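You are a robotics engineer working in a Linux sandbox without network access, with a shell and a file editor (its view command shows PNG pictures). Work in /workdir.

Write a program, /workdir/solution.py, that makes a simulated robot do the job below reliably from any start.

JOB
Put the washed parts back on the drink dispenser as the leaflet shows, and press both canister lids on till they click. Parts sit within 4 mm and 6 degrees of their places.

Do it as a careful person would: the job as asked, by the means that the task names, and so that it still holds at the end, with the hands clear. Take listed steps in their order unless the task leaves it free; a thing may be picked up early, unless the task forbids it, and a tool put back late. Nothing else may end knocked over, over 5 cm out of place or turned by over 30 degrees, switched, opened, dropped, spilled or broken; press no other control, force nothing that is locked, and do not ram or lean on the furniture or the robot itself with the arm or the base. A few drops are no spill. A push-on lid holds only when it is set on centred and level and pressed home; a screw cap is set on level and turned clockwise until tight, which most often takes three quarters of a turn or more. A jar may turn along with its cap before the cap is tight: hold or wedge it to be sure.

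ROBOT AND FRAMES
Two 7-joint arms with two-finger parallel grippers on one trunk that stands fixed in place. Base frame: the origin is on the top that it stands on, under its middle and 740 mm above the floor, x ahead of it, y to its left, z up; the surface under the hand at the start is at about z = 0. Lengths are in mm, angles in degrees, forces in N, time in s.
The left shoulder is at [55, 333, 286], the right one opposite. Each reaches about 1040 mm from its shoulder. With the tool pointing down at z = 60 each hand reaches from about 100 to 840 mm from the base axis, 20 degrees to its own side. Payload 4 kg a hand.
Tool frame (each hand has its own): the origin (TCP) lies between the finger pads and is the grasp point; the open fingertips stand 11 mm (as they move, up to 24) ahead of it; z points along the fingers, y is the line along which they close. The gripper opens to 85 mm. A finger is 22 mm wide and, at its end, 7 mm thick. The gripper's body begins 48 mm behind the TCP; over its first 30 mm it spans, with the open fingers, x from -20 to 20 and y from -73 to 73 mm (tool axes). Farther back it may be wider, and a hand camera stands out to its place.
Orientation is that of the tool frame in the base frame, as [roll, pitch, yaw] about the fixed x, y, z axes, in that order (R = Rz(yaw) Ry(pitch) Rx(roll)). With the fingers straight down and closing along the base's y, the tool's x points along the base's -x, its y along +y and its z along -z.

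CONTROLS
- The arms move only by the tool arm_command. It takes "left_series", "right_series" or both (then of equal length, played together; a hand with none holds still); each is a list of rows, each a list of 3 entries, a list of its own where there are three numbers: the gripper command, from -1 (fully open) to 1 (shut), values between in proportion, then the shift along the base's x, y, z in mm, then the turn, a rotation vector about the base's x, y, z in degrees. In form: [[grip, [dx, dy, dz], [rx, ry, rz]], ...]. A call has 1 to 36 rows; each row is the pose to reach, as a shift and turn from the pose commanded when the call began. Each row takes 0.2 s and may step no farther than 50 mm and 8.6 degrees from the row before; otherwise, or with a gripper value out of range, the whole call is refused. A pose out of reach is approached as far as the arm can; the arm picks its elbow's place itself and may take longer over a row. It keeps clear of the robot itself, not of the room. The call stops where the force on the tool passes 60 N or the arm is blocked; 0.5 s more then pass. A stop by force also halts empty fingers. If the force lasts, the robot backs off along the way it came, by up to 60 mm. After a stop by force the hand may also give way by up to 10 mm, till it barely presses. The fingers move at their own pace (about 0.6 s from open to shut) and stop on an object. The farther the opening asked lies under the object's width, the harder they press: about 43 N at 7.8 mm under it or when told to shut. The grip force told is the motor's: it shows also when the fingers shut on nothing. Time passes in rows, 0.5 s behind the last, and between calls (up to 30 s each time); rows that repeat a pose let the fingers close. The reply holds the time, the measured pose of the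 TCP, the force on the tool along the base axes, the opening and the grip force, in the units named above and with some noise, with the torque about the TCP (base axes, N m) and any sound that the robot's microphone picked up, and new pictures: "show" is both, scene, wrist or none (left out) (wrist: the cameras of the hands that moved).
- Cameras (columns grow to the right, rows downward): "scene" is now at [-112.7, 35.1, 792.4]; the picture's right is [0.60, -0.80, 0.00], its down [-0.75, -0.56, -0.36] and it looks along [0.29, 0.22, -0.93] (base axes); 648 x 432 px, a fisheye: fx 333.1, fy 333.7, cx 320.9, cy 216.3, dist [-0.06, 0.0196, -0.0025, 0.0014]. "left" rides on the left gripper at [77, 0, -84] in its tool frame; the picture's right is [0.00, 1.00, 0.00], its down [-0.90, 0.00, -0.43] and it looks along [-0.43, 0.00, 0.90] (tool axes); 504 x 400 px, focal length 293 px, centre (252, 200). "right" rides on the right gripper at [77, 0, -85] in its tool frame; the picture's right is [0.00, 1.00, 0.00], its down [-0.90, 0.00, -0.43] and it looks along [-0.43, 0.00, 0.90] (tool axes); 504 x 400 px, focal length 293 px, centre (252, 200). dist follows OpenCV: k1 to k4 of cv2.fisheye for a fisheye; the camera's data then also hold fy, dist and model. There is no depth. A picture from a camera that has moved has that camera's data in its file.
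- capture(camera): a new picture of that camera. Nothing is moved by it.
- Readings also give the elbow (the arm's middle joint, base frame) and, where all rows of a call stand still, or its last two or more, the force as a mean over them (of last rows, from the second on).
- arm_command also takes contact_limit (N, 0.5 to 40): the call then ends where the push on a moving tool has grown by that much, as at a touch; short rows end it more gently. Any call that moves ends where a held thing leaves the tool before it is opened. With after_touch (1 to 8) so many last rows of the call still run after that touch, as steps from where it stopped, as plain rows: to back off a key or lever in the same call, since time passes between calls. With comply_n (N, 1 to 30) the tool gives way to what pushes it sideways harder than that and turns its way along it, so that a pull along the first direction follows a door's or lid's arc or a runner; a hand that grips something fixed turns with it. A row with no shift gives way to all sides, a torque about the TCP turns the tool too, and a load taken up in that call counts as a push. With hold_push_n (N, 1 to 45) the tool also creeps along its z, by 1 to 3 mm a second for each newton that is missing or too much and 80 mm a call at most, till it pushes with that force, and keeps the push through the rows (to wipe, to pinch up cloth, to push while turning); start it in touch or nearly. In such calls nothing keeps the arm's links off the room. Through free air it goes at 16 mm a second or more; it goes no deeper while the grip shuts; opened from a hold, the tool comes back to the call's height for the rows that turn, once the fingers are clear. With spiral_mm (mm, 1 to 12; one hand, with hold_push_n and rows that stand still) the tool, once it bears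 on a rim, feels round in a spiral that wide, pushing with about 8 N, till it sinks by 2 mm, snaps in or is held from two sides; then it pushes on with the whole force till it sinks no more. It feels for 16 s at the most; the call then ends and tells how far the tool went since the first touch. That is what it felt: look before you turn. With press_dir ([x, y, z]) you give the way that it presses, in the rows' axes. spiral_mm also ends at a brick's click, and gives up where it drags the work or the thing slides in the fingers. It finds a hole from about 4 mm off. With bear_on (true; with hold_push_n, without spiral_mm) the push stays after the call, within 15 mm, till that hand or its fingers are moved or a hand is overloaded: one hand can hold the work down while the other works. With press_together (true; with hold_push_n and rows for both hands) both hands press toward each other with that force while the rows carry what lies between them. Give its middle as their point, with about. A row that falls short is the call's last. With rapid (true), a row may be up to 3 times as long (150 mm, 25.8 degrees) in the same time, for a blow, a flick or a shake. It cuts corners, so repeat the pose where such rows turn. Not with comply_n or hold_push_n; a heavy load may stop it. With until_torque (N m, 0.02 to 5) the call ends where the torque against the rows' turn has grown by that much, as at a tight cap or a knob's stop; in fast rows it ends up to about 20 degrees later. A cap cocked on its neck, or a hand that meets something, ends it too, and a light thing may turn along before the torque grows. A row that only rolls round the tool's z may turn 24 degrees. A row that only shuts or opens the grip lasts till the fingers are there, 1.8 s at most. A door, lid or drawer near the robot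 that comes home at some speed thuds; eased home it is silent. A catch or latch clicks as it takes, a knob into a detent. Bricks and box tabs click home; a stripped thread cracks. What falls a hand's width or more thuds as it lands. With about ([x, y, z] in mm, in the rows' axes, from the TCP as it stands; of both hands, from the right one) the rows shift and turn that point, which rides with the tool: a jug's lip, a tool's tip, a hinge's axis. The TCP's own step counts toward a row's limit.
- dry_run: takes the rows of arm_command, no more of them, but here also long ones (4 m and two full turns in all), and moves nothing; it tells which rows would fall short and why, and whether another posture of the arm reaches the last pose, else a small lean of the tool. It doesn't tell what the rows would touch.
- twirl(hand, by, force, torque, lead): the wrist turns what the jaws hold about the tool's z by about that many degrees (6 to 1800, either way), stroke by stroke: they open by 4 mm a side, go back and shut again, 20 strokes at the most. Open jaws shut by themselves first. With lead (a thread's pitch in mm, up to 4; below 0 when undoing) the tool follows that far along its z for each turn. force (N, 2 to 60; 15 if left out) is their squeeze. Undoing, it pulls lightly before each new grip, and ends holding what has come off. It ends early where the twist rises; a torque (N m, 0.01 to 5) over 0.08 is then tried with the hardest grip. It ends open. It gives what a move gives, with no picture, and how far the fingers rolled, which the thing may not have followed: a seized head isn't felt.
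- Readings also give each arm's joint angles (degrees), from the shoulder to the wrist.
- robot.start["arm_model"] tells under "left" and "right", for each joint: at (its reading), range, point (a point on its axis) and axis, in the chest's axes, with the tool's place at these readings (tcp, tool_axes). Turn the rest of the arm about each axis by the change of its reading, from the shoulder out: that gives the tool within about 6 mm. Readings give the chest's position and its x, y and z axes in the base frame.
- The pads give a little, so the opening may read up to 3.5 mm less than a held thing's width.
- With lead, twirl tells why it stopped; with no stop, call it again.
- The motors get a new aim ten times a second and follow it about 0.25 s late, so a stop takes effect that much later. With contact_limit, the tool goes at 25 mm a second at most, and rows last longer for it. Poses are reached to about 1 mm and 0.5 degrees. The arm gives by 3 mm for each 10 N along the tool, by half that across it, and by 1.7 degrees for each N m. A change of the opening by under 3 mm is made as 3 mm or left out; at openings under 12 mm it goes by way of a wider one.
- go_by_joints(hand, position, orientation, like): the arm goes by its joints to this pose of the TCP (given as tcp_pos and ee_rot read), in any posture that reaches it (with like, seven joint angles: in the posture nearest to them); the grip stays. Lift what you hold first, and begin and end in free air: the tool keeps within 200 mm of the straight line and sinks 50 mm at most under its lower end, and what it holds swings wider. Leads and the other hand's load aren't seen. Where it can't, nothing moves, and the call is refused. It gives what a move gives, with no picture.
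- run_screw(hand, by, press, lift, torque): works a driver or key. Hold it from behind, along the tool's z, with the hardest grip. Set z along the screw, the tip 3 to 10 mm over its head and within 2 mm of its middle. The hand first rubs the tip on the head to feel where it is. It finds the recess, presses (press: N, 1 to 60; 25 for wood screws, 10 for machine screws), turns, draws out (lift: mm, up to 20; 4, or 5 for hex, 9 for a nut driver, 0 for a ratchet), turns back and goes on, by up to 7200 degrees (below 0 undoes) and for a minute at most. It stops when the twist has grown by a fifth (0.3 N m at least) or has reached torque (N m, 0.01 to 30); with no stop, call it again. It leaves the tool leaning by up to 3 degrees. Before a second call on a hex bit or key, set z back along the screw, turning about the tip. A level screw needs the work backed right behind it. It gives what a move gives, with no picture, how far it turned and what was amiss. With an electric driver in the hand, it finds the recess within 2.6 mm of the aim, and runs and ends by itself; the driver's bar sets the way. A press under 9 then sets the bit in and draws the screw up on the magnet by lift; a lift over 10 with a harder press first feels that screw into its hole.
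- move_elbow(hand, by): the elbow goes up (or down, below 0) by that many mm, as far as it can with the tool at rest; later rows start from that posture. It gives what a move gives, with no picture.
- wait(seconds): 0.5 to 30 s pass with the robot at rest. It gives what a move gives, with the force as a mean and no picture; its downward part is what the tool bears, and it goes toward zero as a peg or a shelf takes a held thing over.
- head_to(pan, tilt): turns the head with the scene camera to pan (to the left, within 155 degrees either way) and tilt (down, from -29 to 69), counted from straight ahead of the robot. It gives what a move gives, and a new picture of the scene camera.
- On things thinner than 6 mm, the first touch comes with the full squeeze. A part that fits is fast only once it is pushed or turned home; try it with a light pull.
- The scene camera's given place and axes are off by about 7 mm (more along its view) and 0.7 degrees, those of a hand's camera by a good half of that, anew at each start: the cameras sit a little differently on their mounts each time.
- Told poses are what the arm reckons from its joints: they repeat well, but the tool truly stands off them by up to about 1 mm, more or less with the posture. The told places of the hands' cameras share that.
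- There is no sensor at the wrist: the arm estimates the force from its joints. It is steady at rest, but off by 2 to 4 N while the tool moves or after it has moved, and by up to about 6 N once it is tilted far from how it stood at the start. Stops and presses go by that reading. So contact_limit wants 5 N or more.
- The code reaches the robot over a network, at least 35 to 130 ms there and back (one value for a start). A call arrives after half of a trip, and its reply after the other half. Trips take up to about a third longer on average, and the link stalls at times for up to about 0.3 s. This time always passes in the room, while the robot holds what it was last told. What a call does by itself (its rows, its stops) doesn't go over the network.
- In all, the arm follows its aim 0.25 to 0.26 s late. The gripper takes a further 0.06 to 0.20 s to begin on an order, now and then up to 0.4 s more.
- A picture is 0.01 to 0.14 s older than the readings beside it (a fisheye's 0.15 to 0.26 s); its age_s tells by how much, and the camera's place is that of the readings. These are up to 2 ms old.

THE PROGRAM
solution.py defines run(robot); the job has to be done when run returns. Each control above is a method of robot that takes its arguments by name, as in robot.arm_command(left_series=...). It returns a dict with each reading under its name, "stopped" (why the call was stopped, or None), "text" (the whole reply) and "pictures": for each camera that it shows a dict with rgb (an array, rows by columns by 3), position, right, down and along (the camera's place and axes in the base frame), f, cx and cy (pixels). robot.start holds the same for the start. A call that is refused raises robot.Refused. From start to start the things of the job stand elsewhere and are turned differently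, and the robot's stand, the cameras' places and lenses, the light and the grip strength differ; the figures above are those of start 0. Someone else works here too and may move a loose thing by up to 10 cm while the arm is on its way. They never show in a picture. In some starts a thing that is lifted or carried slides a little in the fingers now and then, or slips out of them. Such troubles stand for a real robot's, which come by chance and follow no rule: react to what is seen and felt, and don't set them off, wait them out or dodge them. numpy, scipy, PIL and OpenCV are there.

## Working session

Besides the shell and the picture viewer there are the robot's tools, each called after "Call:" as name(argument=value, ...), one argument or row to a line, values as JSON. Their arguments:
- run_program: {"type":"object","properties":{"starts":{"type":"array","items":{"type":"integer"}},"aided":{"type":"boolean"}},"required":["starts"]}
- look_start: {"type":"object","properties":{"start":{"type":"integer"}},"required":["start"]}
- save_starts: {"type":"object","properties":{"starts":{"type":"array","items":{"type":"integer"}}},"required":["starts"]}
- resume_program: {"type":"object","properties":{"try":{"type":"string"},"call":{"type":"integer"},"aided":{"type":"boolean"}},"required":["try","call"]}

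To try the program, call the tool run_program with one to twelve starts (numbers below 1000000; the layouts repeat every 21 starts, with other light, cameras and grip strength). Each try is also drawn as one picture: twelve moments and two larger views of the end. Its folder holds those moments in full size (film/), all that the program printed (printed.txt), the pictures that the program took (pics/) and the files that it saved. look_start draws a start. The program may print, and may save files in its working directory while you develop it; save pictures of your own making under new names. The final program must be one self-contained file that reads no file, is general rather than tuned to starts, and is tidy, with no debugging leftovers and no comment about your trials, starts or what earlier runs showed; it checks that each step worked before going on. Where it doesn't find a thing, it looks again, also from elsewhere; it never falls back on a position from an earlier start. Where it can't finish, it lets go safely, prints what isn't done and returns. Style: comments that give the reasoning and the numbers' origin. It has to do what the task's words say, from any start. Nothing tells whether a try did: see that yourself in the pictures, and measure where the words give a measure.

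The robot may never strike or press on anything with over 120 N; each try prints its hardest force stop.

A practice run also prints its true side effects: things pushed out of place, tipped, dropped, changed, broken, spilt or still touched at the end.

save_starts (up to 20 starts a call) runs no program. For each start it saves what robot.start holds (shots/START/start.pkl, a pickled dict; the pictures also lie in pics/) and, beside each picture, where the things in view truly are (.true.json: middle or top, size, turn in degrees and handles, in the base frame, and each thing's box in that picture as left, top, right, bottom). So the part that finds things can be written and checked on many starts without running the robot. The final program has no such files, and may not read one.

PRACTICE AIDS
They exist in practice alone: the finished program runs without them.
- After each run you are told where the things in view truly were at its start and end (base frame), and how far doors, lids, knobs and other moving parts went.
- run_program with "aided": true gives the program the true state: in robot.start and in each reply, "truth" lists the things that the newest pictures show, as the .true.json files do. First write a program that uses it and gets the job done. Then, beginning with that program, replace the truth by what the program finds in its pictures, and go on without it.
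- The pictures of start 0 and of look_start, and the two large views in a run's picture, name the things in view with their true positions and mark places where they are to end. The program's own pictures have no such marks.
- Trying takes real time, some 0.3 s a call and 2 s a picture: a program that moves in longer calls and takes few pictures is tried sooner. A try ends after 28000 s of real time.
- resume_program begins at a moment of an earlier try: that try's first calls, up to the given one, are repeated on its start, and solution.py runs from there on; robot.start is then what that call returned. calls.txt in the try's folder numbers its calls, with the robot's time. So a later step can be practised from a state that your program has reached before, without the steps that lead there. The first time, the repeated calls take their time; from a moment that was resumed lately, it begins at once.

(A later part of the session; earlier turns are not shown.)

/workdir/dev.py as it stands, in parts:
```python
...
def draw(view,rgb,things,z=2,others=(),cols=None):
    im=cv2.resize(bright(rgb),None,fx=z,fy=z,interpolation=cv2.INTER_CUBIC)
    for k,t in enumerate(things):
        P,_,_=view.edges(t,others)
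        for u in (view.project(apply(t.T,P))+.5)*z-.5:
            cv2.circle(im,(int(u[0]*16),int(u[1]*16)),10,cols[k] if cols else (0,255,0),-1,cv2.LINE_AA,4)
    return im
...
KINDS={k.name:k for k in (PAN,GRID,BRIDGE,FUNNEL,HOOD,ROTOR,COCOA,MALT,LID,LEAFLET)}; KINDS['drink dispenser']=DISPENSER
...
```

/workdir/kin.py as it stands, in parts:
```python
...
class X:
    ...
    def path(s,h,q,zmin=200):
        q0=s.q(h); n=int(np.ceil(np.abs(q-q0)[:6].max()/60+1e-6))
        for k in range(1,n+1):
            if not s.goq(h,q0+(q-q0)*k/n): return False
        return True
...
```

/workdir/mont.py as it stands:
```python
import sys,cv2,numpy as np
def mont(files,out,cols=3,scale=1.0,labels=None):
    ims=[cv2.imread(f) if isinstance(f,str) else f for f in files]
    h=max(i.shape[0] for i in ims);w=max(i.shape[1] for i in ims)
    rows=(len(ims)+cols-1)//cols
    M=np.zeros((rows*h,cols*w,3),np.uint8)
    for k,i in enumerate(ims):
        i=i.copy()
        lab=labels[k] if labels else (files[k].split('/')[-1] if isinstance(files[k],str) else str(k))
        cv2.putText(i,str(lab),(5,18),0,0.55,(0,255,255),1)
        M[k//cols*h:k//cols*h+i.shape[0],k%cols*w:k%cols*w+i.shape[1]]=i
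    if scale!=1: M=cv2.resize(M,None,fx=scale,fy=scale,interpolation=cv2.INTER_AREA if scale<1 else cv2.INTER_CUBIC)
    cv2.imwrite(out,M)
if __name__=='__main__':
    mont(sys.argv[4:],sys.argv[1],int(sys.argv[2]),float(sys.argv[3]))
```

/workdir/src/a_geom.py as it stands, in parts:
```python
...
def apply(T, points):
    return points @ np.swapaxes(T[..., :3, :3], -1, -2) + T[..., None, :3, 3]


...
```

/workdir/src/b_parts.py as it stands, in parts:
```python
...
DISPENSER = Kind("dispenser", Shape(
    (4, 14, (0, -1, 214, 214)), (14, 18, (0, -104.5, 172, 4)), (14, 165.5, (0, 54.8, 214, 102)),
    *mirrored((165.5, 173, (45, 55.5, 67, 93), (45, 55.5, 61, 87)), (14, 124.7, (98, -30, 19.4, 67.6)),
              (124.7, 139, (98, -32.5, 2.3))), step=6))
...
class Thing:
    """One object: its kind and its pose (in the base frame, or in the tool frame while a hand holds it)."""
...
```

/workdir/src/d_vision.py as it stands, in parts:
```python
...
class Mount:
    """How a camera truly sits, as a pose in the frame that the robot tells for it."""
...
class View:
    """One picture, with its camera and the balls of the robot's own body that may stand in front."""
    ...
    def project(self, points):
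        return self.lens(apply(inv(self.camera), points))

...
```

View /workdir/runs/012_start0/film.png

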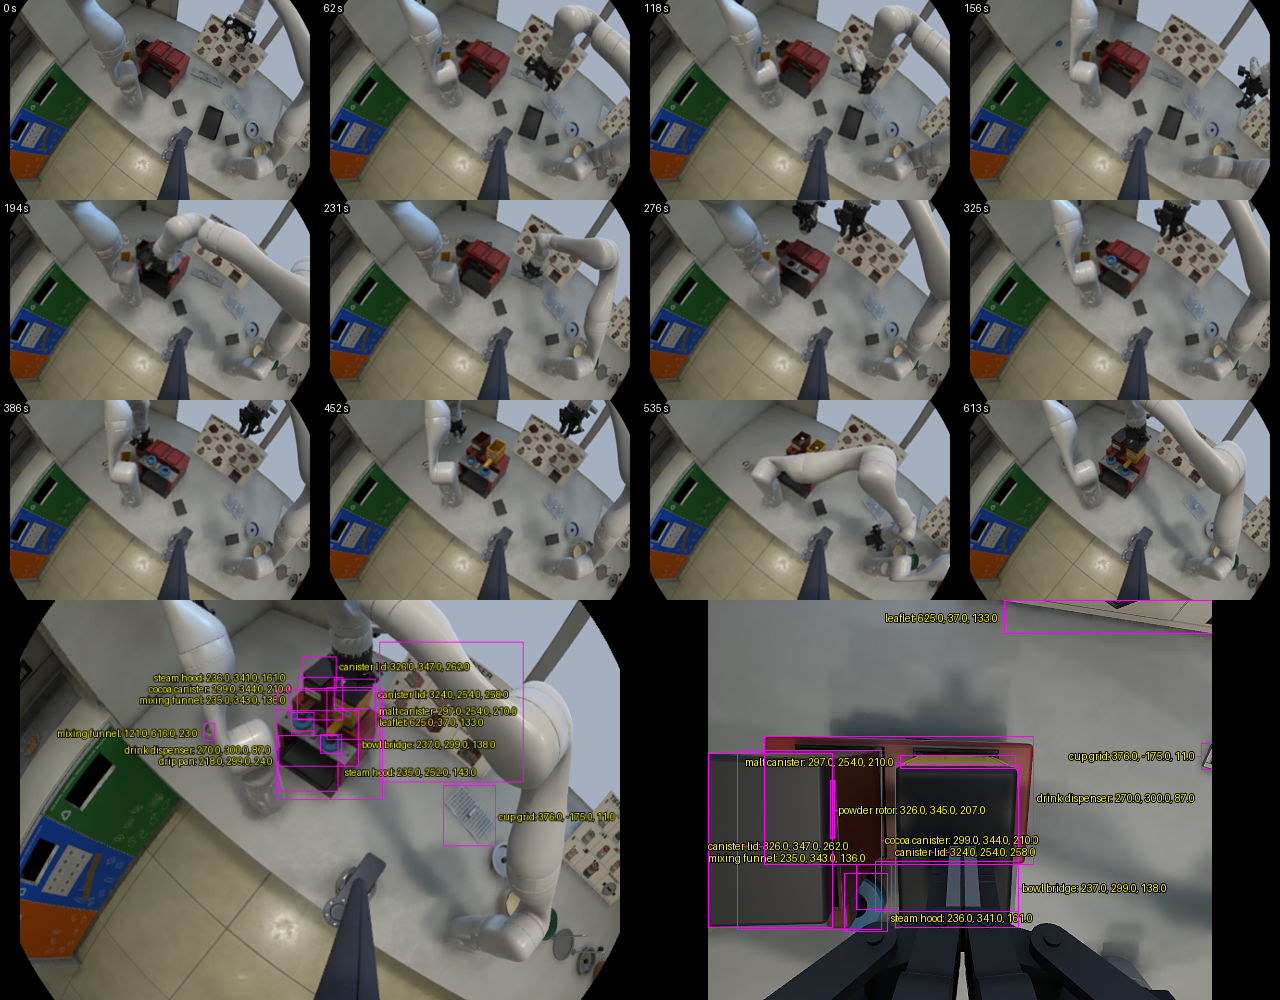

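```bash
cd /workdir; grep -v "^  \(#\|view\)" runs/012_start0/log.txt | grep -v "^\(left\|right\|chest\|head\|stops\|sightings\)" | sed 's/np.float64//g; s/array//g' | cut -c1-260; tail -1 runs/012_start0/log.txt; grep "^  #" runs/012_start0/log.txt | tail -1
```

```text
leaflet 0.08819266597296349 [605.1  39.5 133.4]
FOUND 
   dispenser [269.2 299.4   0. ] -90.0 
   cup grid [ 376.3 -176.5    0. ] 75.2 
   mixing funnel [474.6 387.4   0. ] -0.0 
   mixing funnel [119.9 614.9  -0. ] -0.0 
   steam hood [257.8 655.3  -0. ] 0.0 
   drip pan [199.2 -91.3  -0. ] 12.6 
   canister lid [166.2 101.    0. ] 143.2 
   cocoa canister [339.3 487.8  -0. ] 92.7 
   steam hood [228.  831.3  -0. ] -0.0 
   bowl bridge [435.8  65.9  -0. ] 101.4 
   malt canister [205.7 513.8  -0. ] -51.6 
   powder rotor [348.3 662.5   0. ] 1.4 
   canister lid [ 189.5 -250.4   -0. ] 43.3 
   powder rotor [406.9 591.5  -0. ] 26.9 
   leaflet [604.1  38.9 136.7] -95.9 [2.55, -1.28, -0.31, 0.41, -0.5, 0.17] [-0.86, -6.05, -1.35, -0.16, -0.02, -0.4]
PLAN 0.9s ('right', 'drip pan', 41, ([  5.4, -49.7,  34.7]), [-0.41, 0.0, -0.91], ([ 37.9,  38. ,   0. , 124.4, -15.6,  40.5, -11.5]), ([  77.4,   47. ,    0. ,   92.9,  -17.4,   17.3, -151.9]))
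refresh 0.2s True drip pan [198.4 -91.7  -0. ] [0.51, 0.72] (([-0.6,  0.3, -0. ,  1.5]), 0)
measure 1.1s sup 0.39 in hand [  5.7 -49.5  35.4] [ 179.7   -0.6 -155.2] err (([ 1. ,  0.3,  0.3, -0.1]), 0) ('dispenser', ([268.5, 299.4,   0.1]), -90.1, (([-1.5, -0.6,  0.1, -0.1]), 0))
measure 0.6s sup 0.09 in hand [  5.2 -49.6  34.5] [ 179.2   -0.3 -153.9] err (([ 0.8,  0.2, 24.2, -0.8]), 19) ('dispenser', ([268.7, 300.6,  -0.1]), -90.1, (([-1.3,  0.6, -0.1, -0.1]), 0))
measure 0.6s sup 0.13 in hand [  6.5 -49.4  33.4] [ 178.5   -0.5 -154.6] err (([ 0.4,  1.8, 22.1, -1.1]), 16) ('dispenser', ([268.3, 300.8,  -0.1]), -90.0, (([-1.7,  0.8, -0.1, -0. ]), 0))
measure 1.0s sup 0.15 in hand [  3.1 -48.5  34.8] [ 178.3   -1.4 -152.4] err (([ 0.6, -3.3, 16.9, -1.6]), 13) ('dispenser', ([268.6, 300.6,  -0.3]), -90.0, (([-1.4,  0.6, -0.3, -0. ]), 0))
>> drip pan left 12.087820059426676
>>    sits [ 3.3 -0.3 13.7  0.2 -0.6  0.3] ((0.4321687978320879), (0.6384615384615384))
PLAN 0.3s None
>> no plan cup grid
PLAN 0.5s ('right', 'bowl bridge', 12, ([ 0. ,  0. , 35.5]), [0.0, 0.0, -1.0], ([ 46.3,  49.1,   0. ,  84.4,   0. ,  46.5, -35. ]), ([ 74.3,  55.1,   0. ,  45.2,   0. ,  79.6, -74.3]))
refresh 0.2s True bowl bridge [434.9  65.3  -0. ] [0.61, 1.0] (([-0.1, -0.7, -0. ,  0.4]), 0)
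measure 0.6s sup 0.22 in hand [ 0.2  6.2 38.6] [-89.9  -0.3 168.9] err (([-1.5,  0.6,  3.4, -0.2]), 1) ('dispenser', ([269.4, 299.3,  -0.9]), -90.0, (([-0.6, -0.7, -0.9,  0. ]), 0))
measure 0.9s sup 0.53 in hand [ 0.1  2.5 42. ] [-90.2  -0.2 176.2] err (([ 1.8, -0.1,  4.9, -0.1]), 10) ('dispenser', ([269.7, 299.6,  -1. ]), -90.0, (([-0.3, -0.4, -1. ,  0. ]), 0))
measure 0.6s sup 0.64 in hand [ 0.1  1.5 42.1] [-90.2  -0.1 178.5] err (([ 1.1, -0.1,  1.5,  0. ]), 3) ('dispenser', ([270. , 299.5,  -0.8]), -90.0, (([-0. , -0.5, -0.8,  0. ]), 0))
measure 0.6s sup 0.71 in hand [ 0.1  1.6 42.1] [-90.2  -0.2 178.5] err (([ 0.7,  0.1, -0.4,  0. ]), 0) ('dispenser', ([269.9, 299.9,  -0.8]), -90.0, (([-0.1, -0.1, -0.8,  0. ]), 0))
>> bowl bridge left 0.963353686287121
>>    sits [ 0.4 -0.   1.1 -0.4 -0.4  0.2] ((0.6583224254070247), (0.7564469914040115))
PLAN 1.3s ('left', 'mixing funnel', 33, ([-2. ,  0. , 51.3]), [0.21, 0.0, -0.98], ([  1. ,  36.8,   0. , 112. ,  22.2,  33.4,  70.1]), ([  4.8,   3.6,   0. , 135.3,   6.9,  52. ,  20.4]))
refresh 0.1s True mixing funnel [473.8 387.9  -0. ] [0.64, 1.0] (([-1.2, -1.1, -0. ,  4. ]), 0)
measure 0.6s sup 0.52 in hand [-3.   0.2 52.2] [   0.    -0.1 -168.4] err (([-0.5,  0.5,  0.5,  4.1]), 1) ('dispenser', ([268.9, 299.4,  -1.5]), -90.0, (([-1.1, -0.6, -1.5,  0. ]), 0)) ('bowl bridge', ([235.1, 297.7, 125.1]), -89.8, (([-1.9, -1.3,  0.1,  0.2])
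measure 0.6s sup 0.48 in hand [-2.8  0.2 52.1] [   0.    -0.2 -168.3] err (([ 0.2,  0.3, -0.1,  4.2]), 0) ('dispenser', ([268.5, 299.4,  -1.2]), -90.2, (([-1.5, -0.6, -1.2, -0.2]), 0)) ('bowl bridge', ([234.9, 297.5, 124.8]), -89.8, (([-2.1, -1.5, -0.2,  0.2])
>> mixing funnel left -2.610838186003093
>>    sits [ 3.  -1.8 -1.8 -0.2  0.  -0.2] ((0.6003608686548252), (1.0))
PLAN 0.4s None
>> no plan mixing funnel
PLAN 1.3s ('left', 'steam hood', 26, ([-2. ,  0. , 30.8]), [0.21, 0.0, -0.98], ([-54.7,  41.2,   0. , 107.6,   7.4,  42.3,  18.7]), ([-11.5,   1.3,   0. , 132.9,  -4.3,  56.8, -15.6]))
refresh 0.1s True steam hood [257.7 654.4   0. ] [0.57, 1.0] (([-0.3, -1.6,  0. ,  4. ]), 0)
measure 0.7s sup 0.24 in hand [-0.6  0.3 29.4] [   0.     0.3 -164.9] err (([1.6, 1.1, 1.3, 2.8]), 1) ('dispenser', ([270.2, 298.4,  -0.6]), -90.2, (([ 0.2, -1.6, -0.6, -0.2]), 0)) ('mixing funnel', ([234.6, 340.6, 113. ]), -90.4, (([-0.4, -2.4, -0. ,  4.6]), 
measure 0.7s sup 0.34 in hand [ 0.2  0.3 29.3] [   0.     0.2 -165.9] err (([0.6, 0.5, 3.3, 3. ]), 3) ('dispenser', ([270.1, 298.3,  -0.4]), -90.2, (([ 0.1, -1.7, -0.4, -0.2]), 0)) ('mixing funnel', ([234.4, 340.5, 113.1]), -90.4, (([-0.6, -2.5,  0.1,  4.6]), 
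measure 0.7s sup 0.33 in hand [-0.8  0.2 31.6] [  -0.     0.1 -168.6] err (([-1.3, -0.7,  0.3,  3. ]), 3) ('dispenser', ([270. , 298. ,  -0.4]), -90.1, (([ 0. , -2. , -0.4, -0.1]), 0)) ('mixing funnel', ([234.3, 340.4, 113.2]), -90.4, (([-0.7, -2.6,  0.2,  4.6
measure 0.6s sup 0.39 in hand [-1.3  0.1 32.6] [  -0.    -0.1 -169.7] err (([-1.8, -0.8, -2. ,  3.6]), 1) ('dispenser', ([269.9, 298.1,  -0.5]), -90.2, (([-0.1, -1.9, -0.5, -0.2]), 0)) ('mixing funnel', ([234.3, 340.6, 113.2]), -90.4, (([-0.7, -2.4,  0.2,  4.6
>> steam hood left -2.27922113789171
>>    sits [ 3.9 -1.3 -4.2 -0.6 -0.3  0.3] ((0.5050105953583092), (0.8372093023255814))
PLAN 0.9s ('left', 'steam hood', 25, ([-2. ,  0. , 30.8]), [0.21, 0.0, -0.98], ([-67.3,  53.7,   0. ,  76.3,   8.4,  59.9,  32.4]), ([ 17.6,   3.6,   0. , 130.4,  -4. ,  57.2, -14.9]))
refresh 0.2s True steam hood [228.5 831.1  -0. ] [0.58, 1.0] (([-0.5, -1.9, -0. , -2. ]), 0)
measure 0.7s sup 0.36 in hand [-0.8  0.2 29.4] [   0.     0.3 -165.7] err (([ 1.2, -0.4,  0.7, -2.2]), 1) ('dispenser', ([269.5, 298.8,  -0.4]), -90.1, (([-0.5, -1.2, -0.4, -0.1]), 0))
measure 0.9s sup 0.35 in hand [-0.6  0.2 29.5] [   0.     0.4 -166.1] err (([ 0.4,  0.1,  2.1, -2.2]), 2) ('dispenser', ([269.5, 298.8,  -0.2]), -90.1, (([-0.5, -1.2, -0.2, -0.1]), 0))
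>> steam hood left -2.7071734488523873
>>    sits [ 1.1  0.3 -3.2 -0.8 -0.4 -0. ] ((0.17281364839684227), (1.0))
PLAN 0.3s ('left', 'cocoa canister', 15, ([ 0. , -3. , 85.6]), [0.0, 0.0, -1.0], ([ -29.5,   24. ,    0. ,  127. ,    0. ,   28.9, -153.2]), ([ -2.8,  -2.7,   0. , 120.4,   0.3,  61.9,   2.7]))
refresh 0.3s True cocoa canister [339.4 488.2   0. ] [0.62, 1.0] (([ 0.3, -0.3,  0. , -0.4]), 0)
measure 0.8s sup 0.61 in hand [ 0.2 -2.6 85.7] [  90.     0.  -179.7] err (([0.4, 0.9, 1.3, 0.2]), 1) ('dispenser', ([269.8, 298.9,  -0.8]), -90.1, (([-0.2, -1.1, -0.8, -0.1]), 0))
measure 0.7s sup 0.60 in hand [ 0.2 -2.6 85.6] [  90.1   -0.  -179.7] err (([ 0.4, -0.1,  0.3, -0.2]), 0) ('dispenser', ([269.5, 298.8,  -0.9]), -90.0, (([-0.5, -1.2, -0.9,  0. ]), 0))
>> cocoa canister left 0.530034235021958
>>    sits [ 0.8 -1.2 -0.1 -0.3 -1.5  0.8] ((0.3856823909656246), (0.9528619528619529))
PLAN 0.3s ('left', 'malt canister', 19, ([-0. , -1.2, 87.4]), [0.0, -0.21, -0.98], ([-49. ,  22.6,   0. , 132. ,   3.6,  37.2,   7.4]), ([ 13.4,   7.9,   0. , 110.2,  -2.5,  73.4, -12.5]))
refresh 0.5s True malt canister [206.1 513.   -0. ] [0.63, 1.0] (([-0.2, -1.6, -0. ,  0.3]), 0)
measure 0.6s sup 0.64 in hand [ 0.2 -3.1 87.5] [  89.7   -0.  -167.8] err (([ 0.1,  0. ,  0.9, -0.2]), 1) ('dispenser', ([269.4, 299.1,  -0.7]), -90.1, (([-0.6, -0.9, -0.7, -0.1]), 0))
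measure 0.6s sup 0.64 in hand [ 0.2 -3.1 87.5] [  89.7   -0.  -167.8] err (([ 0.2,  0.2,  0.3, -0.2]), 0) ('dispenser', ([268.9, 299.3,  -0.5]), -90.1, (([-1.1, -0.7, -0.5, -0.1]), 0))
>> malt canister left 0.9132347476627274
>>    sits [ 1.  -0.9  1.   0.  -1.5  1.4] ((0.3838790865885239), (0.9563636363636364))
PLAN 0.6s ('left', 'powder rotor', 25, ([ 0. ,  0. , 76.5]), [0.0, 0.0, -1.0], ([-37.2,  34.6,   0. , 106.9,   0. ,  38.5,   9.8]), ([ -2.7,  -1.7,   0. , 120.4,   0.3,  61.2, -87.3]))
refresh 0.2s True powder rotor [406.5 590.7  -0. ] [0.49, 1.0] (([-0.5, -2.3, -0. ,  0. ]), 0)
measure 0.8s sup 0.34 in hand [ 3.  -0.1 75.5] [ -1.   -0.3 179.9] err (([-0.4,  1. ,  1.5,  4.9]), 0) ('dispenser', ([270.1, 299.7,  -0.4]), -90.0, (([ 0.1, -0.3, -0.4,  0. ]), 0)) ('cocoa canister', ([324.7, 340.5, 164.8]), -89.6, (([-0.3, -3.5, -0.2,  0.4])
measure 0.7s sup 0.39 in hand [ 3.3 -0.  75.1] [ -1.9  -0.3 179.7] err (([-0.1,  0.8,  1.8,  3.5]), 0) ('dispenser', ([270.3, 299.6,  -0.2]), -89.9, (([ 0.3, -0.4, -0.2,  0.1]), 0)) ('cocoa canister', ([324.8, 340.6, 165. ]), -90.1, (([-0.2, -3.4, -0. , -0.1])
>> powder rotor left 13.672464196405087
>>    sits [ 5.6 -0.1 13.9 -0.4  1.2 -2.7] ((0.4705466404659706), (0.8388888888888889))
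PLAN 0.3s ('left', 'powder rotor', 30, ([ 0. ,  0. , 76.5]), [0.0, 0.0, -1.0], ([ -49.2,   35.1,    0. ,  106. ,    0. ,   39. , -117.5]), ([ 16.2,   0. ,   0. , 118.7,   0.4,  61.2, -91.4]))
refresh 0.1s True powder rotor [349.  663.2   0. ] [0.49, 1.0] (([ 0. , -0.8,  0. , -0.5]), 0)
measure 0.7s sup 0.50 in hand [ 1.2  0.3 75.5] [ 15.    0.4 179.5] err (([0.4, 0.9, 1. , 0. ]), 1) ('dispenser', ([270.3, 298.9,  -0.1]), -89.7, (([ 0.3, -1.1, -0.1,  0.3]), 0)) ('malt canister', ([324. , 250.4, 165.4]), -89.2, (([ 0. , -3.6,  0.4,  0.8]), 0))
measure 0.7s sup 0.52 in hand [ 1.9 -0.4 74.4] [ 15.2   0.1 179.1] err (([-0. ,  1.5,  2.2, -0.2]), 0) ('dispenser', ([270.3, 299. ,  -0. ]), -89.9, (([ 0.3, -1. , -0. ,  0.1]), 0)) ('malt canister', ([324. , 250.4, 165.3]), -89.5, (([-0. , -3.6,  0.3,  0.5]),
measure 0.7s sup 0.52 in hand [ 2.3 -0.7 73.9] [ 15.2  -0.  178.9] err (([ 0.3,  1.4,  2.9, -0.2]), 1) ('dispenser', ([270.4, 299.4,   0.1]), -90.0, (([ 0.4, -0.6,  0.1, -0. ]), 0)) ('malt canister', ([324. , 250.7, 165.1]), -89.8, (([-0. , -3.3,  0.1,  0.2]),
>> powder rotor left 2.7215866414484537
>>    sits [ 1.1 -1.3  2.7 -0.3  0.1  0. ] ((0.39585828566510484), (0.7213930348258707))
PLAN 1.1s ('left', 'canister lid', 24, ([ 0. ,  0. , 29.1]), [0.0, 0.0, -1.0], ([ 77.3,  54.9,   0. ,  72.2,   0. ,  52.9, -30.5]), ([ -2.8,  -3.5,   0. , 116. ,   0.3,  67.4,   2.7]))
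refresh 0.1s True canister lid [ 187.9 -251.7   -0. ] [0.72, 1.0] (([-1.1, -1.7, -0. , -0.1]), 0)
measure 0.6s sup 0.55 in hand [-0.1 -0.3 30.3] [-90.3  -0.2 179.6] err (([ 0.3,  0.6,  0.1, -0.2]), 0) ('dispenser', ([269.5, 298.8,  -0.3]), -89.9, (([-0.5, -1.2, -0.3,  0.1]), 0)) ('cocoa canister', ([323.5, 340.8, 165.2]), -90.0, (([-1.5, -3.2,  0.2, -0. ])
measure 0.6s sup 0.52 in hand [-0.4 -0.1 29.4] [ -90.     0.1 -179.3] err (([ 0.8,  0.2,  0.2, -0. ]), 0) ('dispenser', ([269.5, 298.6,  -0.6]), -89.8, (([-0.5, -1.4, -0.6,  0.2]), 0)) ('cocoa canister', ([323.7, 340.8, 165.2]), -89.9, (([-1.3, -3.2,  0.2,  0.
measure 0.6s sup 0.52 in hand [-0.3 -0.1 29.4] [ -90.1    0.2 -179.3] err (([ 0.2,  0.5,  1.6, -0.1]), 1) ('dispenser', ([269.4, 298.6,  -0.8]), -89.8, (([-0.6, -1.4, -0.8,  0.2]), 0)) ('cocoa canister', ([323.5, 340.9, 165.1]), -90.0, (([-1.5, -3.1,  0.1,  0.
>> canister lid left 8.153841261997968
>> time: 560.4
stopped in row 6 (left hand): the force on the tool passed its limit at 60 N (the readings are from after the stop); the commanded pose is now the measured one
>>    sits [-1.9  0.5  7.  -0.1 -0.3 -0.9] ((0.35380209829582304), (0.7394957983193278))
PLAN 0.6s ('right', 'canister lid', 29, ([ 0. ,  1.8, 30.9]), [-0.0, -0.21, -0.98], ([ 79.8,  37.3,   0. , 118.5,  22. ,  14.4, -47.4]), ([ 71.1,  45.3,   0. ,  45.2,  11.4,  85.4, -71.5]))
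refresh 0.1s True canister lid [165.7 101.5   0. ] [0.81, 1.0] (([0.7, 0.5, 0. , 0.2]), 0)
measure 1.0s sup 0.58 in hand [-0.2  2.6 31.8] [-90.5   0.1 167.4] err (([ 1.8, -0.3, -1. ,  0.7]), 0) ('dispenser', ([270.4, 300. ,  -0.9]), -89.9, (([ 0.4, -0. , -0.9,  0.1]), 0)) ('malt canister', ([323.9, 251.6, 165.2]), -89.8, (([-0.1, -2.4,  0.2,  0.2]),
measure 0.6s sup 0.66 in hand [-0.1  4.2 31.6] [-90.7   0.  165.7] err (([ 2.2,  0.2, -0.3, -0. ]), 1) ('dispenser', ([270.7, 300.2,  -0.8]), -89.9, (([ 0.7,  0.2, -0.8,  0.1]), 0)) ('malt canister', ([324.1, 251.7, 165.2]), -89.8, (([ 0.1, -2.3,  0.2,  0.2]),
measure 0.6s sup 0.66 in hand [-0.1  4.2 31.7] [-90.9  -0.1 165.6] err (([2.2, 0.3, 0.8, 0.2]), 2) ('dispenser', ([271. , 300.6,  -0.9]), -89.9, (([ 1. ,  0.6, -0.9,  0.1]), 0)) ('malt canister', ([324.1, 252. , 165.2]), -89.8, (([ 0.1, -2. ,  0.2,  0.2]), 0))
>> canister lid left 1.4249695877458066
>> time: 611.2
heard: snap
>>    sits [ 1.1  0.1  0.9 -0.8  0.   0.6] ((0.7288333660140757), (0.6050420168067226))
>>    sits [ 1.1  0.1  0.9 -0.8  0.   0.6] (np.float64(0.7288333660140757), np.float64(0.6050420168067226))
  #244 500s t=None capture camera=right 
```

```bash
cd /workdir; grep -n "PLAN\|view\|^measure\|#" runs/012_start0/log.txt | awk '/drip pan/{f=1} f' | head -62 | cut -c1-215 | sed 's/orientation=[^]]*]//; s/like=[^]]*]//'
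```

```text
61:PLAN 0.9s ('right', 'drip pan', 41, array([  5.4, -49.7,  34.7]), [-0.41, 0.0, -0.91], array([ 37.9,  38. ,   0. , 124.4, -15.6,  40.5, -11.5]), array([  77.4,   47. ,    0. ,   92.9,  -17.4,   17.3, -151.9]))
62:  #21 159s t=169.8 go_by_joints hand=right position=[ 215.3 -138.6  148.7]   -> [ 215.4 -138.8  148.6] q [ 38.  22.  -0. 119. -11.  6
63:  #22 161s t=171.9 arm_command right_series=4 rows to 0.48 [0. 0. 0.] [0. 0. 0.] -> [ 215.6 -138.7  148.6] q [ 38.  22.  -0. 119. -11.  61. -18.] w 21.5 F [-0.7 -0.8 -0.5] 
64:  #23 161s t=None capture camera=right 
65:  view 12 right [ 321.5 -114.2  191.8]
68:  #24 164s t=177.7 arm_command right_series=11 rows to 0.48 [  -0.3   -0.  -113.9] [-0.1  0.1  0.8] contact_limit=8 -> [ 214.8 -138.9   34.6] q [ 36.  38.  -2. 124. -14.  41. -13.] w 21.5 F [ 0.2 -0.3 -0.3] 
69:  #25 165s t=179.5 arm_command right_series=4 rows to 1.00 [0. 0. 0.] [0. 0. 0.] -> [ 214.7 -139.    34.7] q [ 36.  38.  -2. 124. -14.  40. -13.] w 2.8 F [-2.2 -0.7 -0.9] 
70:  #26 167s t=182.2 arm_command right_series=10 rows to 1.00 [  0.6   0.3 114. ] [-0.1 -0.   0.3] -> [ 215.5 -138.7  149.2] q [ 37.  22.  -1. 119. -11.  62. -18.] w 2.8 F [-0.5 -1.  -1.7] 
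71:  #27 169s t=184.7 go_by_joints hand=left position=[312.  426.9 440. ]   -> [311.4 427.1 439.5] q [-23.  -6.  -1.  88.  -0.  98.  72.
72:  #28 170s t=186.3 go_by_joints hand=right position=[349.7 -68.9 240. ]   -> [350.1 -68.8 240.4] q [ 41.  15.  -1. 102.   0.  63. -18
73:  #29 176s t=194.3 go_by_joints hand=right position=[173.2 288.8 252.5]   -> [173.1 289.1 252.2] q [  78.   30.    2.   81.   
74:  #30 177s t=None capture camera=right 
75:  view 13 right [173.7 178.8 294.8]
76:measure 1.1s sup 0.39 in hand [  5.7 -49.5  35.4] [ 179.7   -0.6 -155.2] err (array([ 1. ,  0.3,  0.3, -0.1]), 0) ('dispenser', array([268.5, 299.4,   0.1]), -90.1, (array([-1.5, -0.6,  0.1, -0.1]), 0))
77:  #31 183s t=202.9 arm_command right_series=17 rows to 1.00 [  -3.4    4.7 -186.2] [0.6 0.7 0.1] contact_limit=8 -> [170.1 294.   70.7] q [  75.   45.   -3.   94.  -15.   17. -154.] w 2.8 F [-1.5 -2.1  5.2] 
78:  #32 184s t=None capture camera=right 
79:  view 14 right [171.1 183.  110.7]
80:measure 0.6s sup 0.09 in hand [  5.2 -49.6  34.5] [ 179.2   -0.3 -153.9] err (array([ 0.8,  0.2, 24.2, -0.8]), 19) ('dispenser', array([268.7, 300.6,  -0.1]), -90.1, (array([-1.3,  0.6, -0.1, -0.1]), 0))
81:  #33 185s t=204.0 arm_command right_series=1 rows to 1.00 [-0.3  1.6 -5.8] [ 0.5 -0.   0.7] contact_limit=8 -> [170.7 296.6  67.1] q [  75.   45.   -4.   94.  -15.   15. -153.] w 2.8 F [-0.9 -3.8  7.1] 
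82:  #34 185s t=None capture camera=right 
83:  view 15 right [171.7 184.9 105.5]
84:measure 0.6s sup 0.13 in hand [  6.5 -49.4  33.4] [ 178.5   -0.5 -154.6] err (array([ 0.4,  1.8, 22.1, -1.1]), 16) ('dispenser', array([268.3, 300.8,  -0.1]), -90.0, (array([-1.7,  0.8, -0.1, -0. ]), 0))
85:  #35 186s t=205.0 arm_command right_series=1 rows to 1.00 [-1.  -2.3 -3.3] [-1.1  0.3  1.1] contact_limit=8 -> [171.5 295.3  63.1] q [  74.   46.   -4.   94.  -15.   17. -152.] w 2.8 F [ 1.4 -1.3  4.3] 
86:  #36 187s t=None capture camera=right 
87:  view 16 right [174.5 184.1 103.2]
88:measure 1.0s sup 0.15 in hand [  3.1 -48.5  34.8] [ 178.3   -1.4 -152.4] err (array([ 0.6, -3.3, 16.9, -1.6]), 13) ('dispenser', array([268.6, 300.6,  -0.3]), -90.0, (array([-1.4,  0.6, -0.3, -0. ]), 0))
89:  #37 188s t=206.1 arm_command right_series=1 rows to 1.00 [-0.7  2.2  1.9] [2.  0.8 0.6] contact_limit=8 -> [170.6 294.9  61.6] q [  72.   46.   -6.   95.  -15.   15. -150.] w 3.2 F [ 1.9 -1.4  2.2] 
90:  #38 189s t=207.5 arm_command right_series=6 rows to 1.00 [  0.2   2.6 -15.6] [0.9 0.5 0.1] contact_limit=8 -> [170.4 295.4  61.1] q [  72.   46.   -6.   95.  -15.   14. -150.] w 3.2 F [-0.2 -3.2  0.1] stopped i
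92:  #39 190s t=209.1 arm_command right_series=4 rows to 0.67 [0. 0. 0.] [0. 0. 0.] -> [168.  297.2  60.9] q [  70.   46.   -8.   94.  -15.   15. -149.] w 14.0 F [ 0.  -0.3 -1.8] 
93:  #40 192s t=213.1 arm_command right_series=17 rows to 0.67 [ 11.9 -14.7 202.5] [-0.  0. -0.] -> [180.  282.8 263.4] q [  72.   29.   -3.   83.  -13.   44. -155.] w 14.0 F [0.  0.5 0.2] 
94:  #41 193s t=None capture camera=right 
95:  view 17 right [186.3 171.1 301. ]
97:PLAN 0.3s None
99:PLAN 0.5s ('right', 'bowl bridge', 12, array([ 0. ,  0. , 35.5]), [0.0, 0.0, -1.0], array([ 46.3,  49.1,   0. ,  84.4,   0. ,  46.5, -35. ]), array([ 74.3,  55.1,   0. ,  45.2,   0. ,  79.6, -74.3]))
100:  #42 195s t=216.5 go_by_joints hand=right position=[296.  133.4 240. ]   -> [296.3 133.4 240.5] q [  63.   32.    1.   76
101:  #43 198s t=223.3 go_by_joints hand=right position=[435.8  65.9 149.5]   -> [435.7  65.6 149.1] q [ 46.  40.  -1.  79.   1.  62. -3
102:  #44 199s t=224.9 arm_command right_series=4 rows to 0.34 [0. 0. 0.] [0. 0. 0.] -> [436.   65.5 149.8] q [ 46.  40.  -1.  79.   1.  62. -36.] w 28.0 F [-0.3 -0.9 -0.9] 
103:  #45 199s t=None capture camera=right 
104:  view 18 right [516.3  82.2 233.9]
107:  #46 202s t=230.7 arm_command right_series=11 rows to 0.34 [  -1.1   -0.2 -114.3] [0.1 0.  0.2] contact_limit=8 -> [434.9  65.1  35.2] q [ 46.  49.  -1.  85.   1.  46. -36.] w 28.0 F [ 0.2 -0.7  0.3] 
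108:  #47 204s t=232.6 arm_command right_series=4 rows to 1.00 [0. 0. 0.] [0. 0. 0.] -> [434.9  65.1  35.3] q [ 46.  49.  -1.  85.   1.  46. -36.] w 12.0 F [-0.3 -0.3  0.4] 
109:  #48 206s t=235.2 arm_command right_series=10 rows to 1.00 [  0.    0.2 114.2] [ 0.1  0.1 -0.3] -> [434.5  65.8 149.5] q [ 46.  40.  -1.  79.   1.  61. -35.] w 12.0 F [-1.3 -0.3 -1.5] 
110:  #49 207s t=237.1 go_by_joints hand=left position=[260.5 510.8 440. ]   -> [260.1 511.2 440.2] q [-42.  -6.   1.  87.  -0.  98.  72
111:  #50 209s t=238.5 go_by_joints hand=right position=[446.3  18.  240. ]   -> [446.1  17.8 239.9] q [ 42.  32.   0.  76.  -0.  72. -3
112:  #51 211s t=241.3 go_by_joints hand=right position=[230.  300.6 223.5]   -> [229.7 300.6 223.4] q [ 75.  53.   1.  37.  -1.  89. -7
113:  #52 211s t=None capture camera=right 
114:  view 19 right [311.5 300.6 307.8]
115:measure 0.6s sup 0.22 in hand [ 0.2  6.2 38.6] [-89.9  -0.3 168.9] err (array([-1.5,  0.6,  3.4, -0.2]), 1) ('dispenser', array([269.4, 299.3,  -0.9]), -90.0, (array([-0.6, -0.7, -0.9,  0. ]), 0))
116:  #53 214s t=244.7 arm_command right_series=7 rows to 1.00 [  0.8  -1.3 -40.7] [ -0.4 -10.8   0.2] contact_limit=8 -> [231.2 299.1 182.3] q [ 82.  52.   6.  49.   6.  78. -80.] w 12.0 F [-0.5 -1.4 -0.3] 
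117:  #54 214s t=None capture camera=right 
118:  view 20 right [296.5 300.1 280.6]
119:measure 0.9s sup 0.53 in hand [ 0.1  2.5 42. ] [-90.2  -0.2 176.2] err (array([ 1.8, -0.1,  4.9, -0.1]), 10) ('dispenser', array([269.7, 299.6,  -1. ]), -90.0, (array([-0.3, -0.4, -1. ,  0. ]), 0))
120:  #55 215s t=246.0 arm_command right_series=2 rows to 1.00 [3.1 0.2 3.6] [0.2 7.  0.1] contact_limit=8 -> [234.1 299.  186.6] q [ 77.  53.   3.  44.   2.  82. -75.] w 12.0 F [-0.5 -0.6 -2.1] 
121:  #56 216s t=None capture camera=right 
122:  view 21 right [311.1 300.  275.6]
123:measure 0.6s sup 0.64 in hand [ 0.1  1.5 42.1] [-90.2  -0.1 178.5] err (array([ 1.1, -0.1,  1.5,  0. ]), 3) ('dispenser', array([270. , 299.5,  -0.8]), -90.0, (array([-0. , -0.5, -0.8,  0. ]), 0))
124:  #57 217s t=247.0 arm_command right_series=1 rows to 1.00 [ 1.3 -0.  -0.4] [0.1 2.1 0. ] contact_limit=8 -> [235.1 300.  185.7] q [ 76.  54.   2.  44.   0.  82. -74.] w 12.0 F [-0.2 -1.4 -0.2] 
125:  #58 217s t=None capture camera=right 
126:  view 22 right [315.3 300.6 271.9]
127:measure 0.6s sup 0.71 in hand [ 0.1  1.6 42.1] [-90.2  -0.2 178.5] err (array([ 0.7,  0.1, -0.4,  0. ]), 0) ('dispenser', array([269.9, 299.9,  -0.8]), -90.0, (array([-0.1, -0.1, -0.8,  0. ]), 0))
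128:  #59 219s t=249.3 arm_command right_series=7 rows to 1.00 [ -0.   -0.7 -22.7] [-0.3  0.1  0. ] contact_limit=8 -> [235.7 299.4 167. ] q [ 76.  54.   2.  46.   0.  80. -74.] w 12.0 F [ 1.4 -0.6  4. ] 
130:  #60 221s t=251.8 arm_command right_series=4 rows to 0.53 [0. 0. 0.] [0. 0. 0.] -> [235.7 299.3 166.9] q [ 76.  54.   2.  46.   0.  80. -74.] w 20.0 F [ 0.5 -1.  -1.8] 
```

```bash
cd /workdir; cat >> dev.py <<'E'
KINDS['dispenser']=DISPENSER
def load_view(run,n):
    d=pickle.load(open(glob.glob(f'/workdir/runs/{run}*/v{n:03d}.pkl')[0],'rb')); m=Mount(); m.T=d['mount']
    v=View(d['picture'],m,d['balls']); v.rgb=d['picture']['rgb']; v.truth=d['truth']; v.things=[]
    for name,T,seat in d['things']: t=Thing(KINDS[name],T); t.seat=seat; v.things.append(t)
    v.held=None
    for side,q,tool,w,load in d['hands']:
        if side==d['side']:
            v.tool=tool; v.q=q; v.width=w
            if load: v.held=Thing(KINDS[load[0]],tool@load[1])
    return v
E
cat > /tmp/sv.py <<'E'
__import__('sys').path.insert(0,'/workdir')
from dev import *
ims=[]; idx=eval(sys.argv[2])
for n in idx:
    v=load_view(sys.argv[1],n); th=v.things+([v.held] if v.held else [])
    ims.append(draw(v,v.rgb,th if len(sys.argv)<6 else [],2,th,[(0,255,0)]*len(v.things)+[(255,0,255)]))
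mont(ims,'v/a.png',int(sys.argv[3]),float(sys.argv[4]),list(idx))
E
python3 /tmp/sv.py 012 "[13,14,16,17,19,22]" 3 .55
```

```text
(no output)
```

View /workdir/v/a.png

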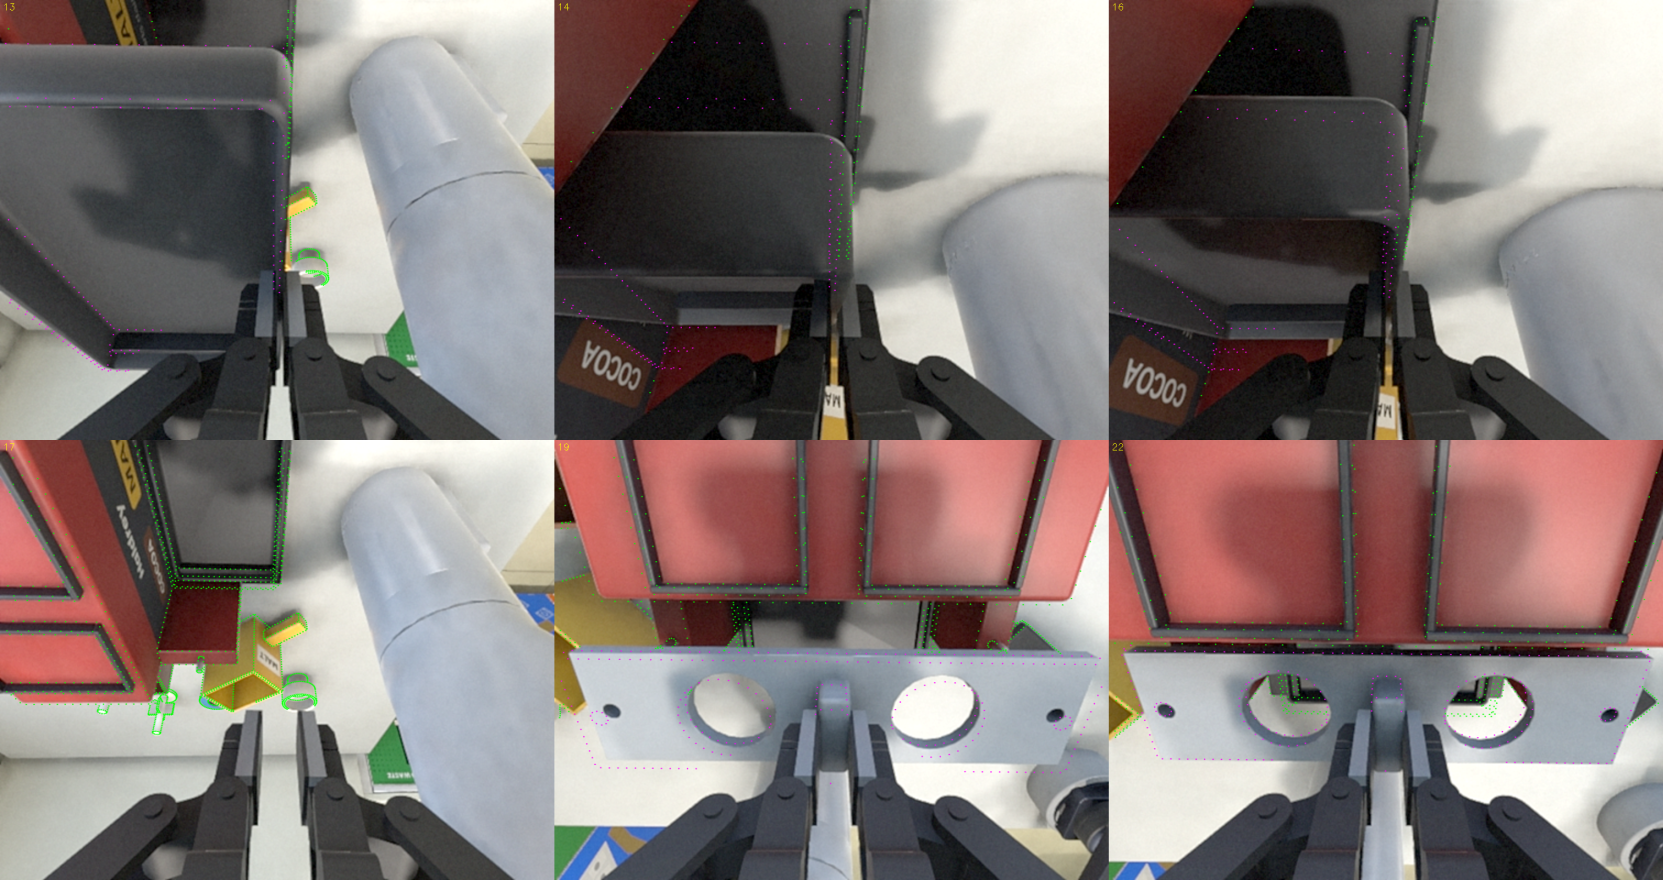

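```bash
cd /workdir; awk '/^  view/{v=$2} /^(measure|refresh|>>    sits|PLAN)/{print v, substr($0,1,40)}' runs/012_start0/log.txt | awk '{printf "%s:%s ", $1, ($2=="PLAN"? "\n"$5 $6:$2)}'; python3 /tmp/sv.py 012 "[26,28,30,33,42,46]" 3 .55 x
```

```text
11:
'drippan', 12:refresh 13:measure 14:measure 15:measure 16:measure 17:>> 17:
 17:
'bowlbridge', 18:refresh 19:measure 20:measure 21:measure 22:measure 23:>> 23:
'mixingfunnel', 24:refresh 25:measure 26:measure 27:>> 27:
 27:
'steamhood', 28:refresh 29:measure 30:measure 31:measure 32:measure 33:>> 33:
'steamhood', 34:refresh 35:measure 36:measure 37:>> 37:
'cocoacanister', 38:refresh 39:measure 40:measure 41:>> 41:
'maltcanister', 42:refresh 43:measure 44:measure 45:>> 45:
'powderrotor', 46:refresh 47:measure 48:measure 49:>> 49:
'powderrotor', 50:refresh 51:measure 52:measure 53:measure 54:>> 54:
'canisterlid', 55:refresh 56:measure 57:measure 58:measure 59:>> 59:
'canisterlid', 60:refresh 61:measure 62:measure 63:measure 64:>> 
```

View /workdir/v/a.png

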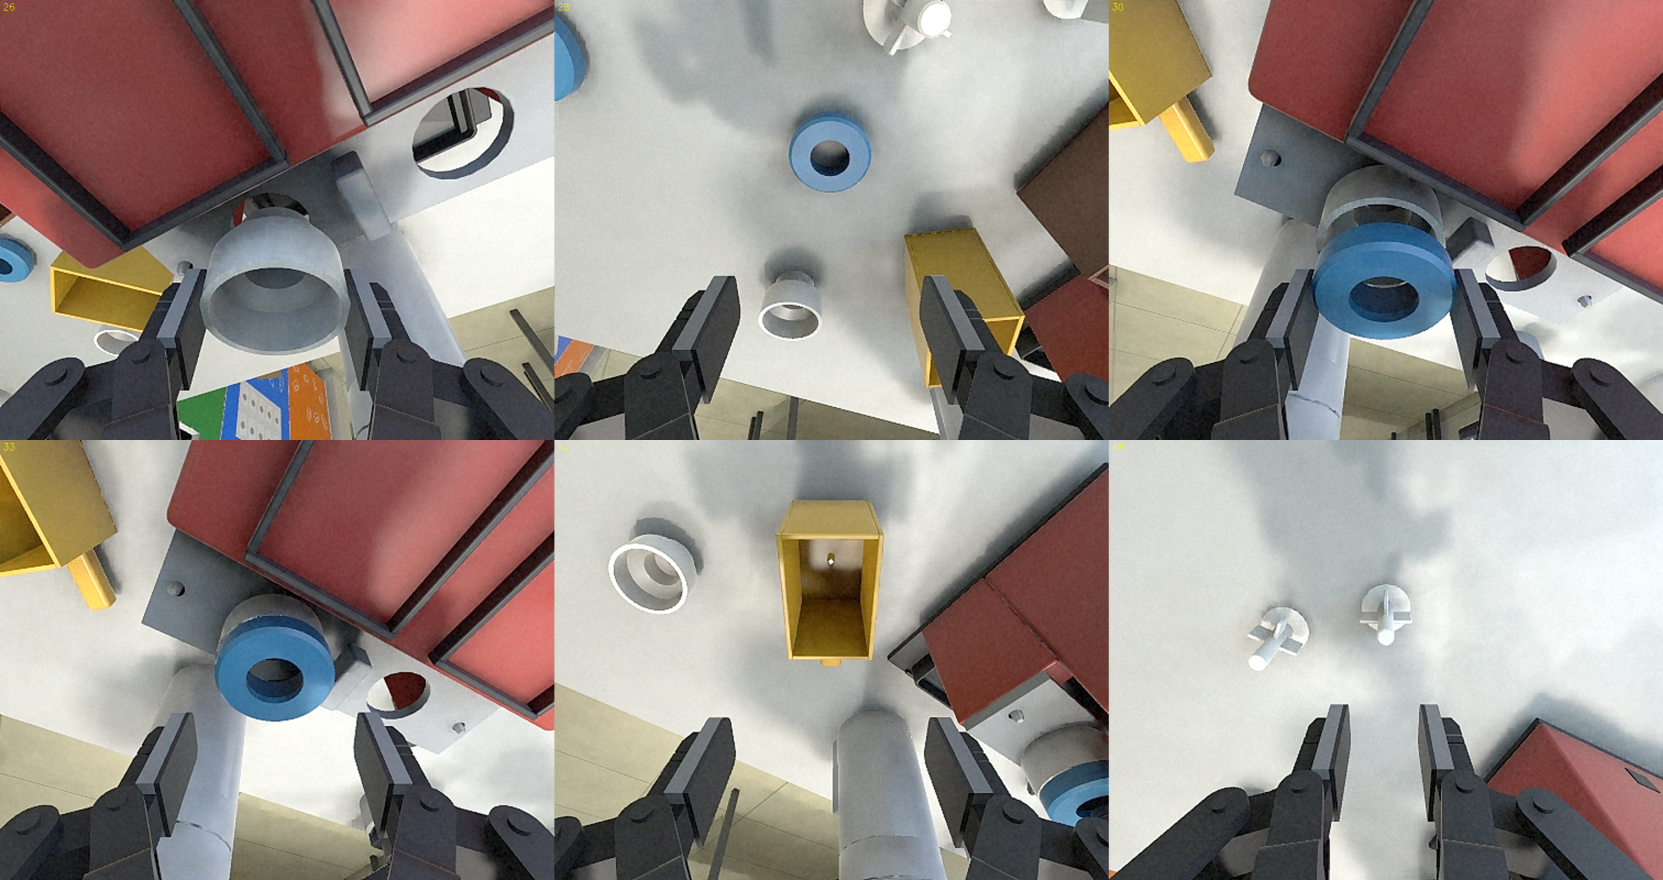

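```bash
cd /workdir; cat > /tmp/zv.py <<'E'
__import__('sys').path.insert(0,'/workdir')
from dev import *
ims=[]; idx=eval(sys.argv[2])
for n in idx:
    v=load_view(sys.argv[1],n); th=v.things+[v.held]; z=3
    a=draw(v,v.rgb,[v.held],z,th,[(255,0,255)]); c=(v.project(apply(v.held.T,v.held.shape.middle))[0]*z).astype(int)
    x0=np.clip(c[0]-280,0,a.shape[1]-560); y0=np.clip(c[1]-300,0,a.shape[0]-600); ims.append(a[y0:y0+600,x0:x0+560])
mont(ims,'v/a.png',int(sys.argv[3]),float(sys.argv[4]),list(idx))
E
python3 /tmp/zv.py 012 "[29,35,51,53,56,61]" 3 1
```

```text
(no output)
```

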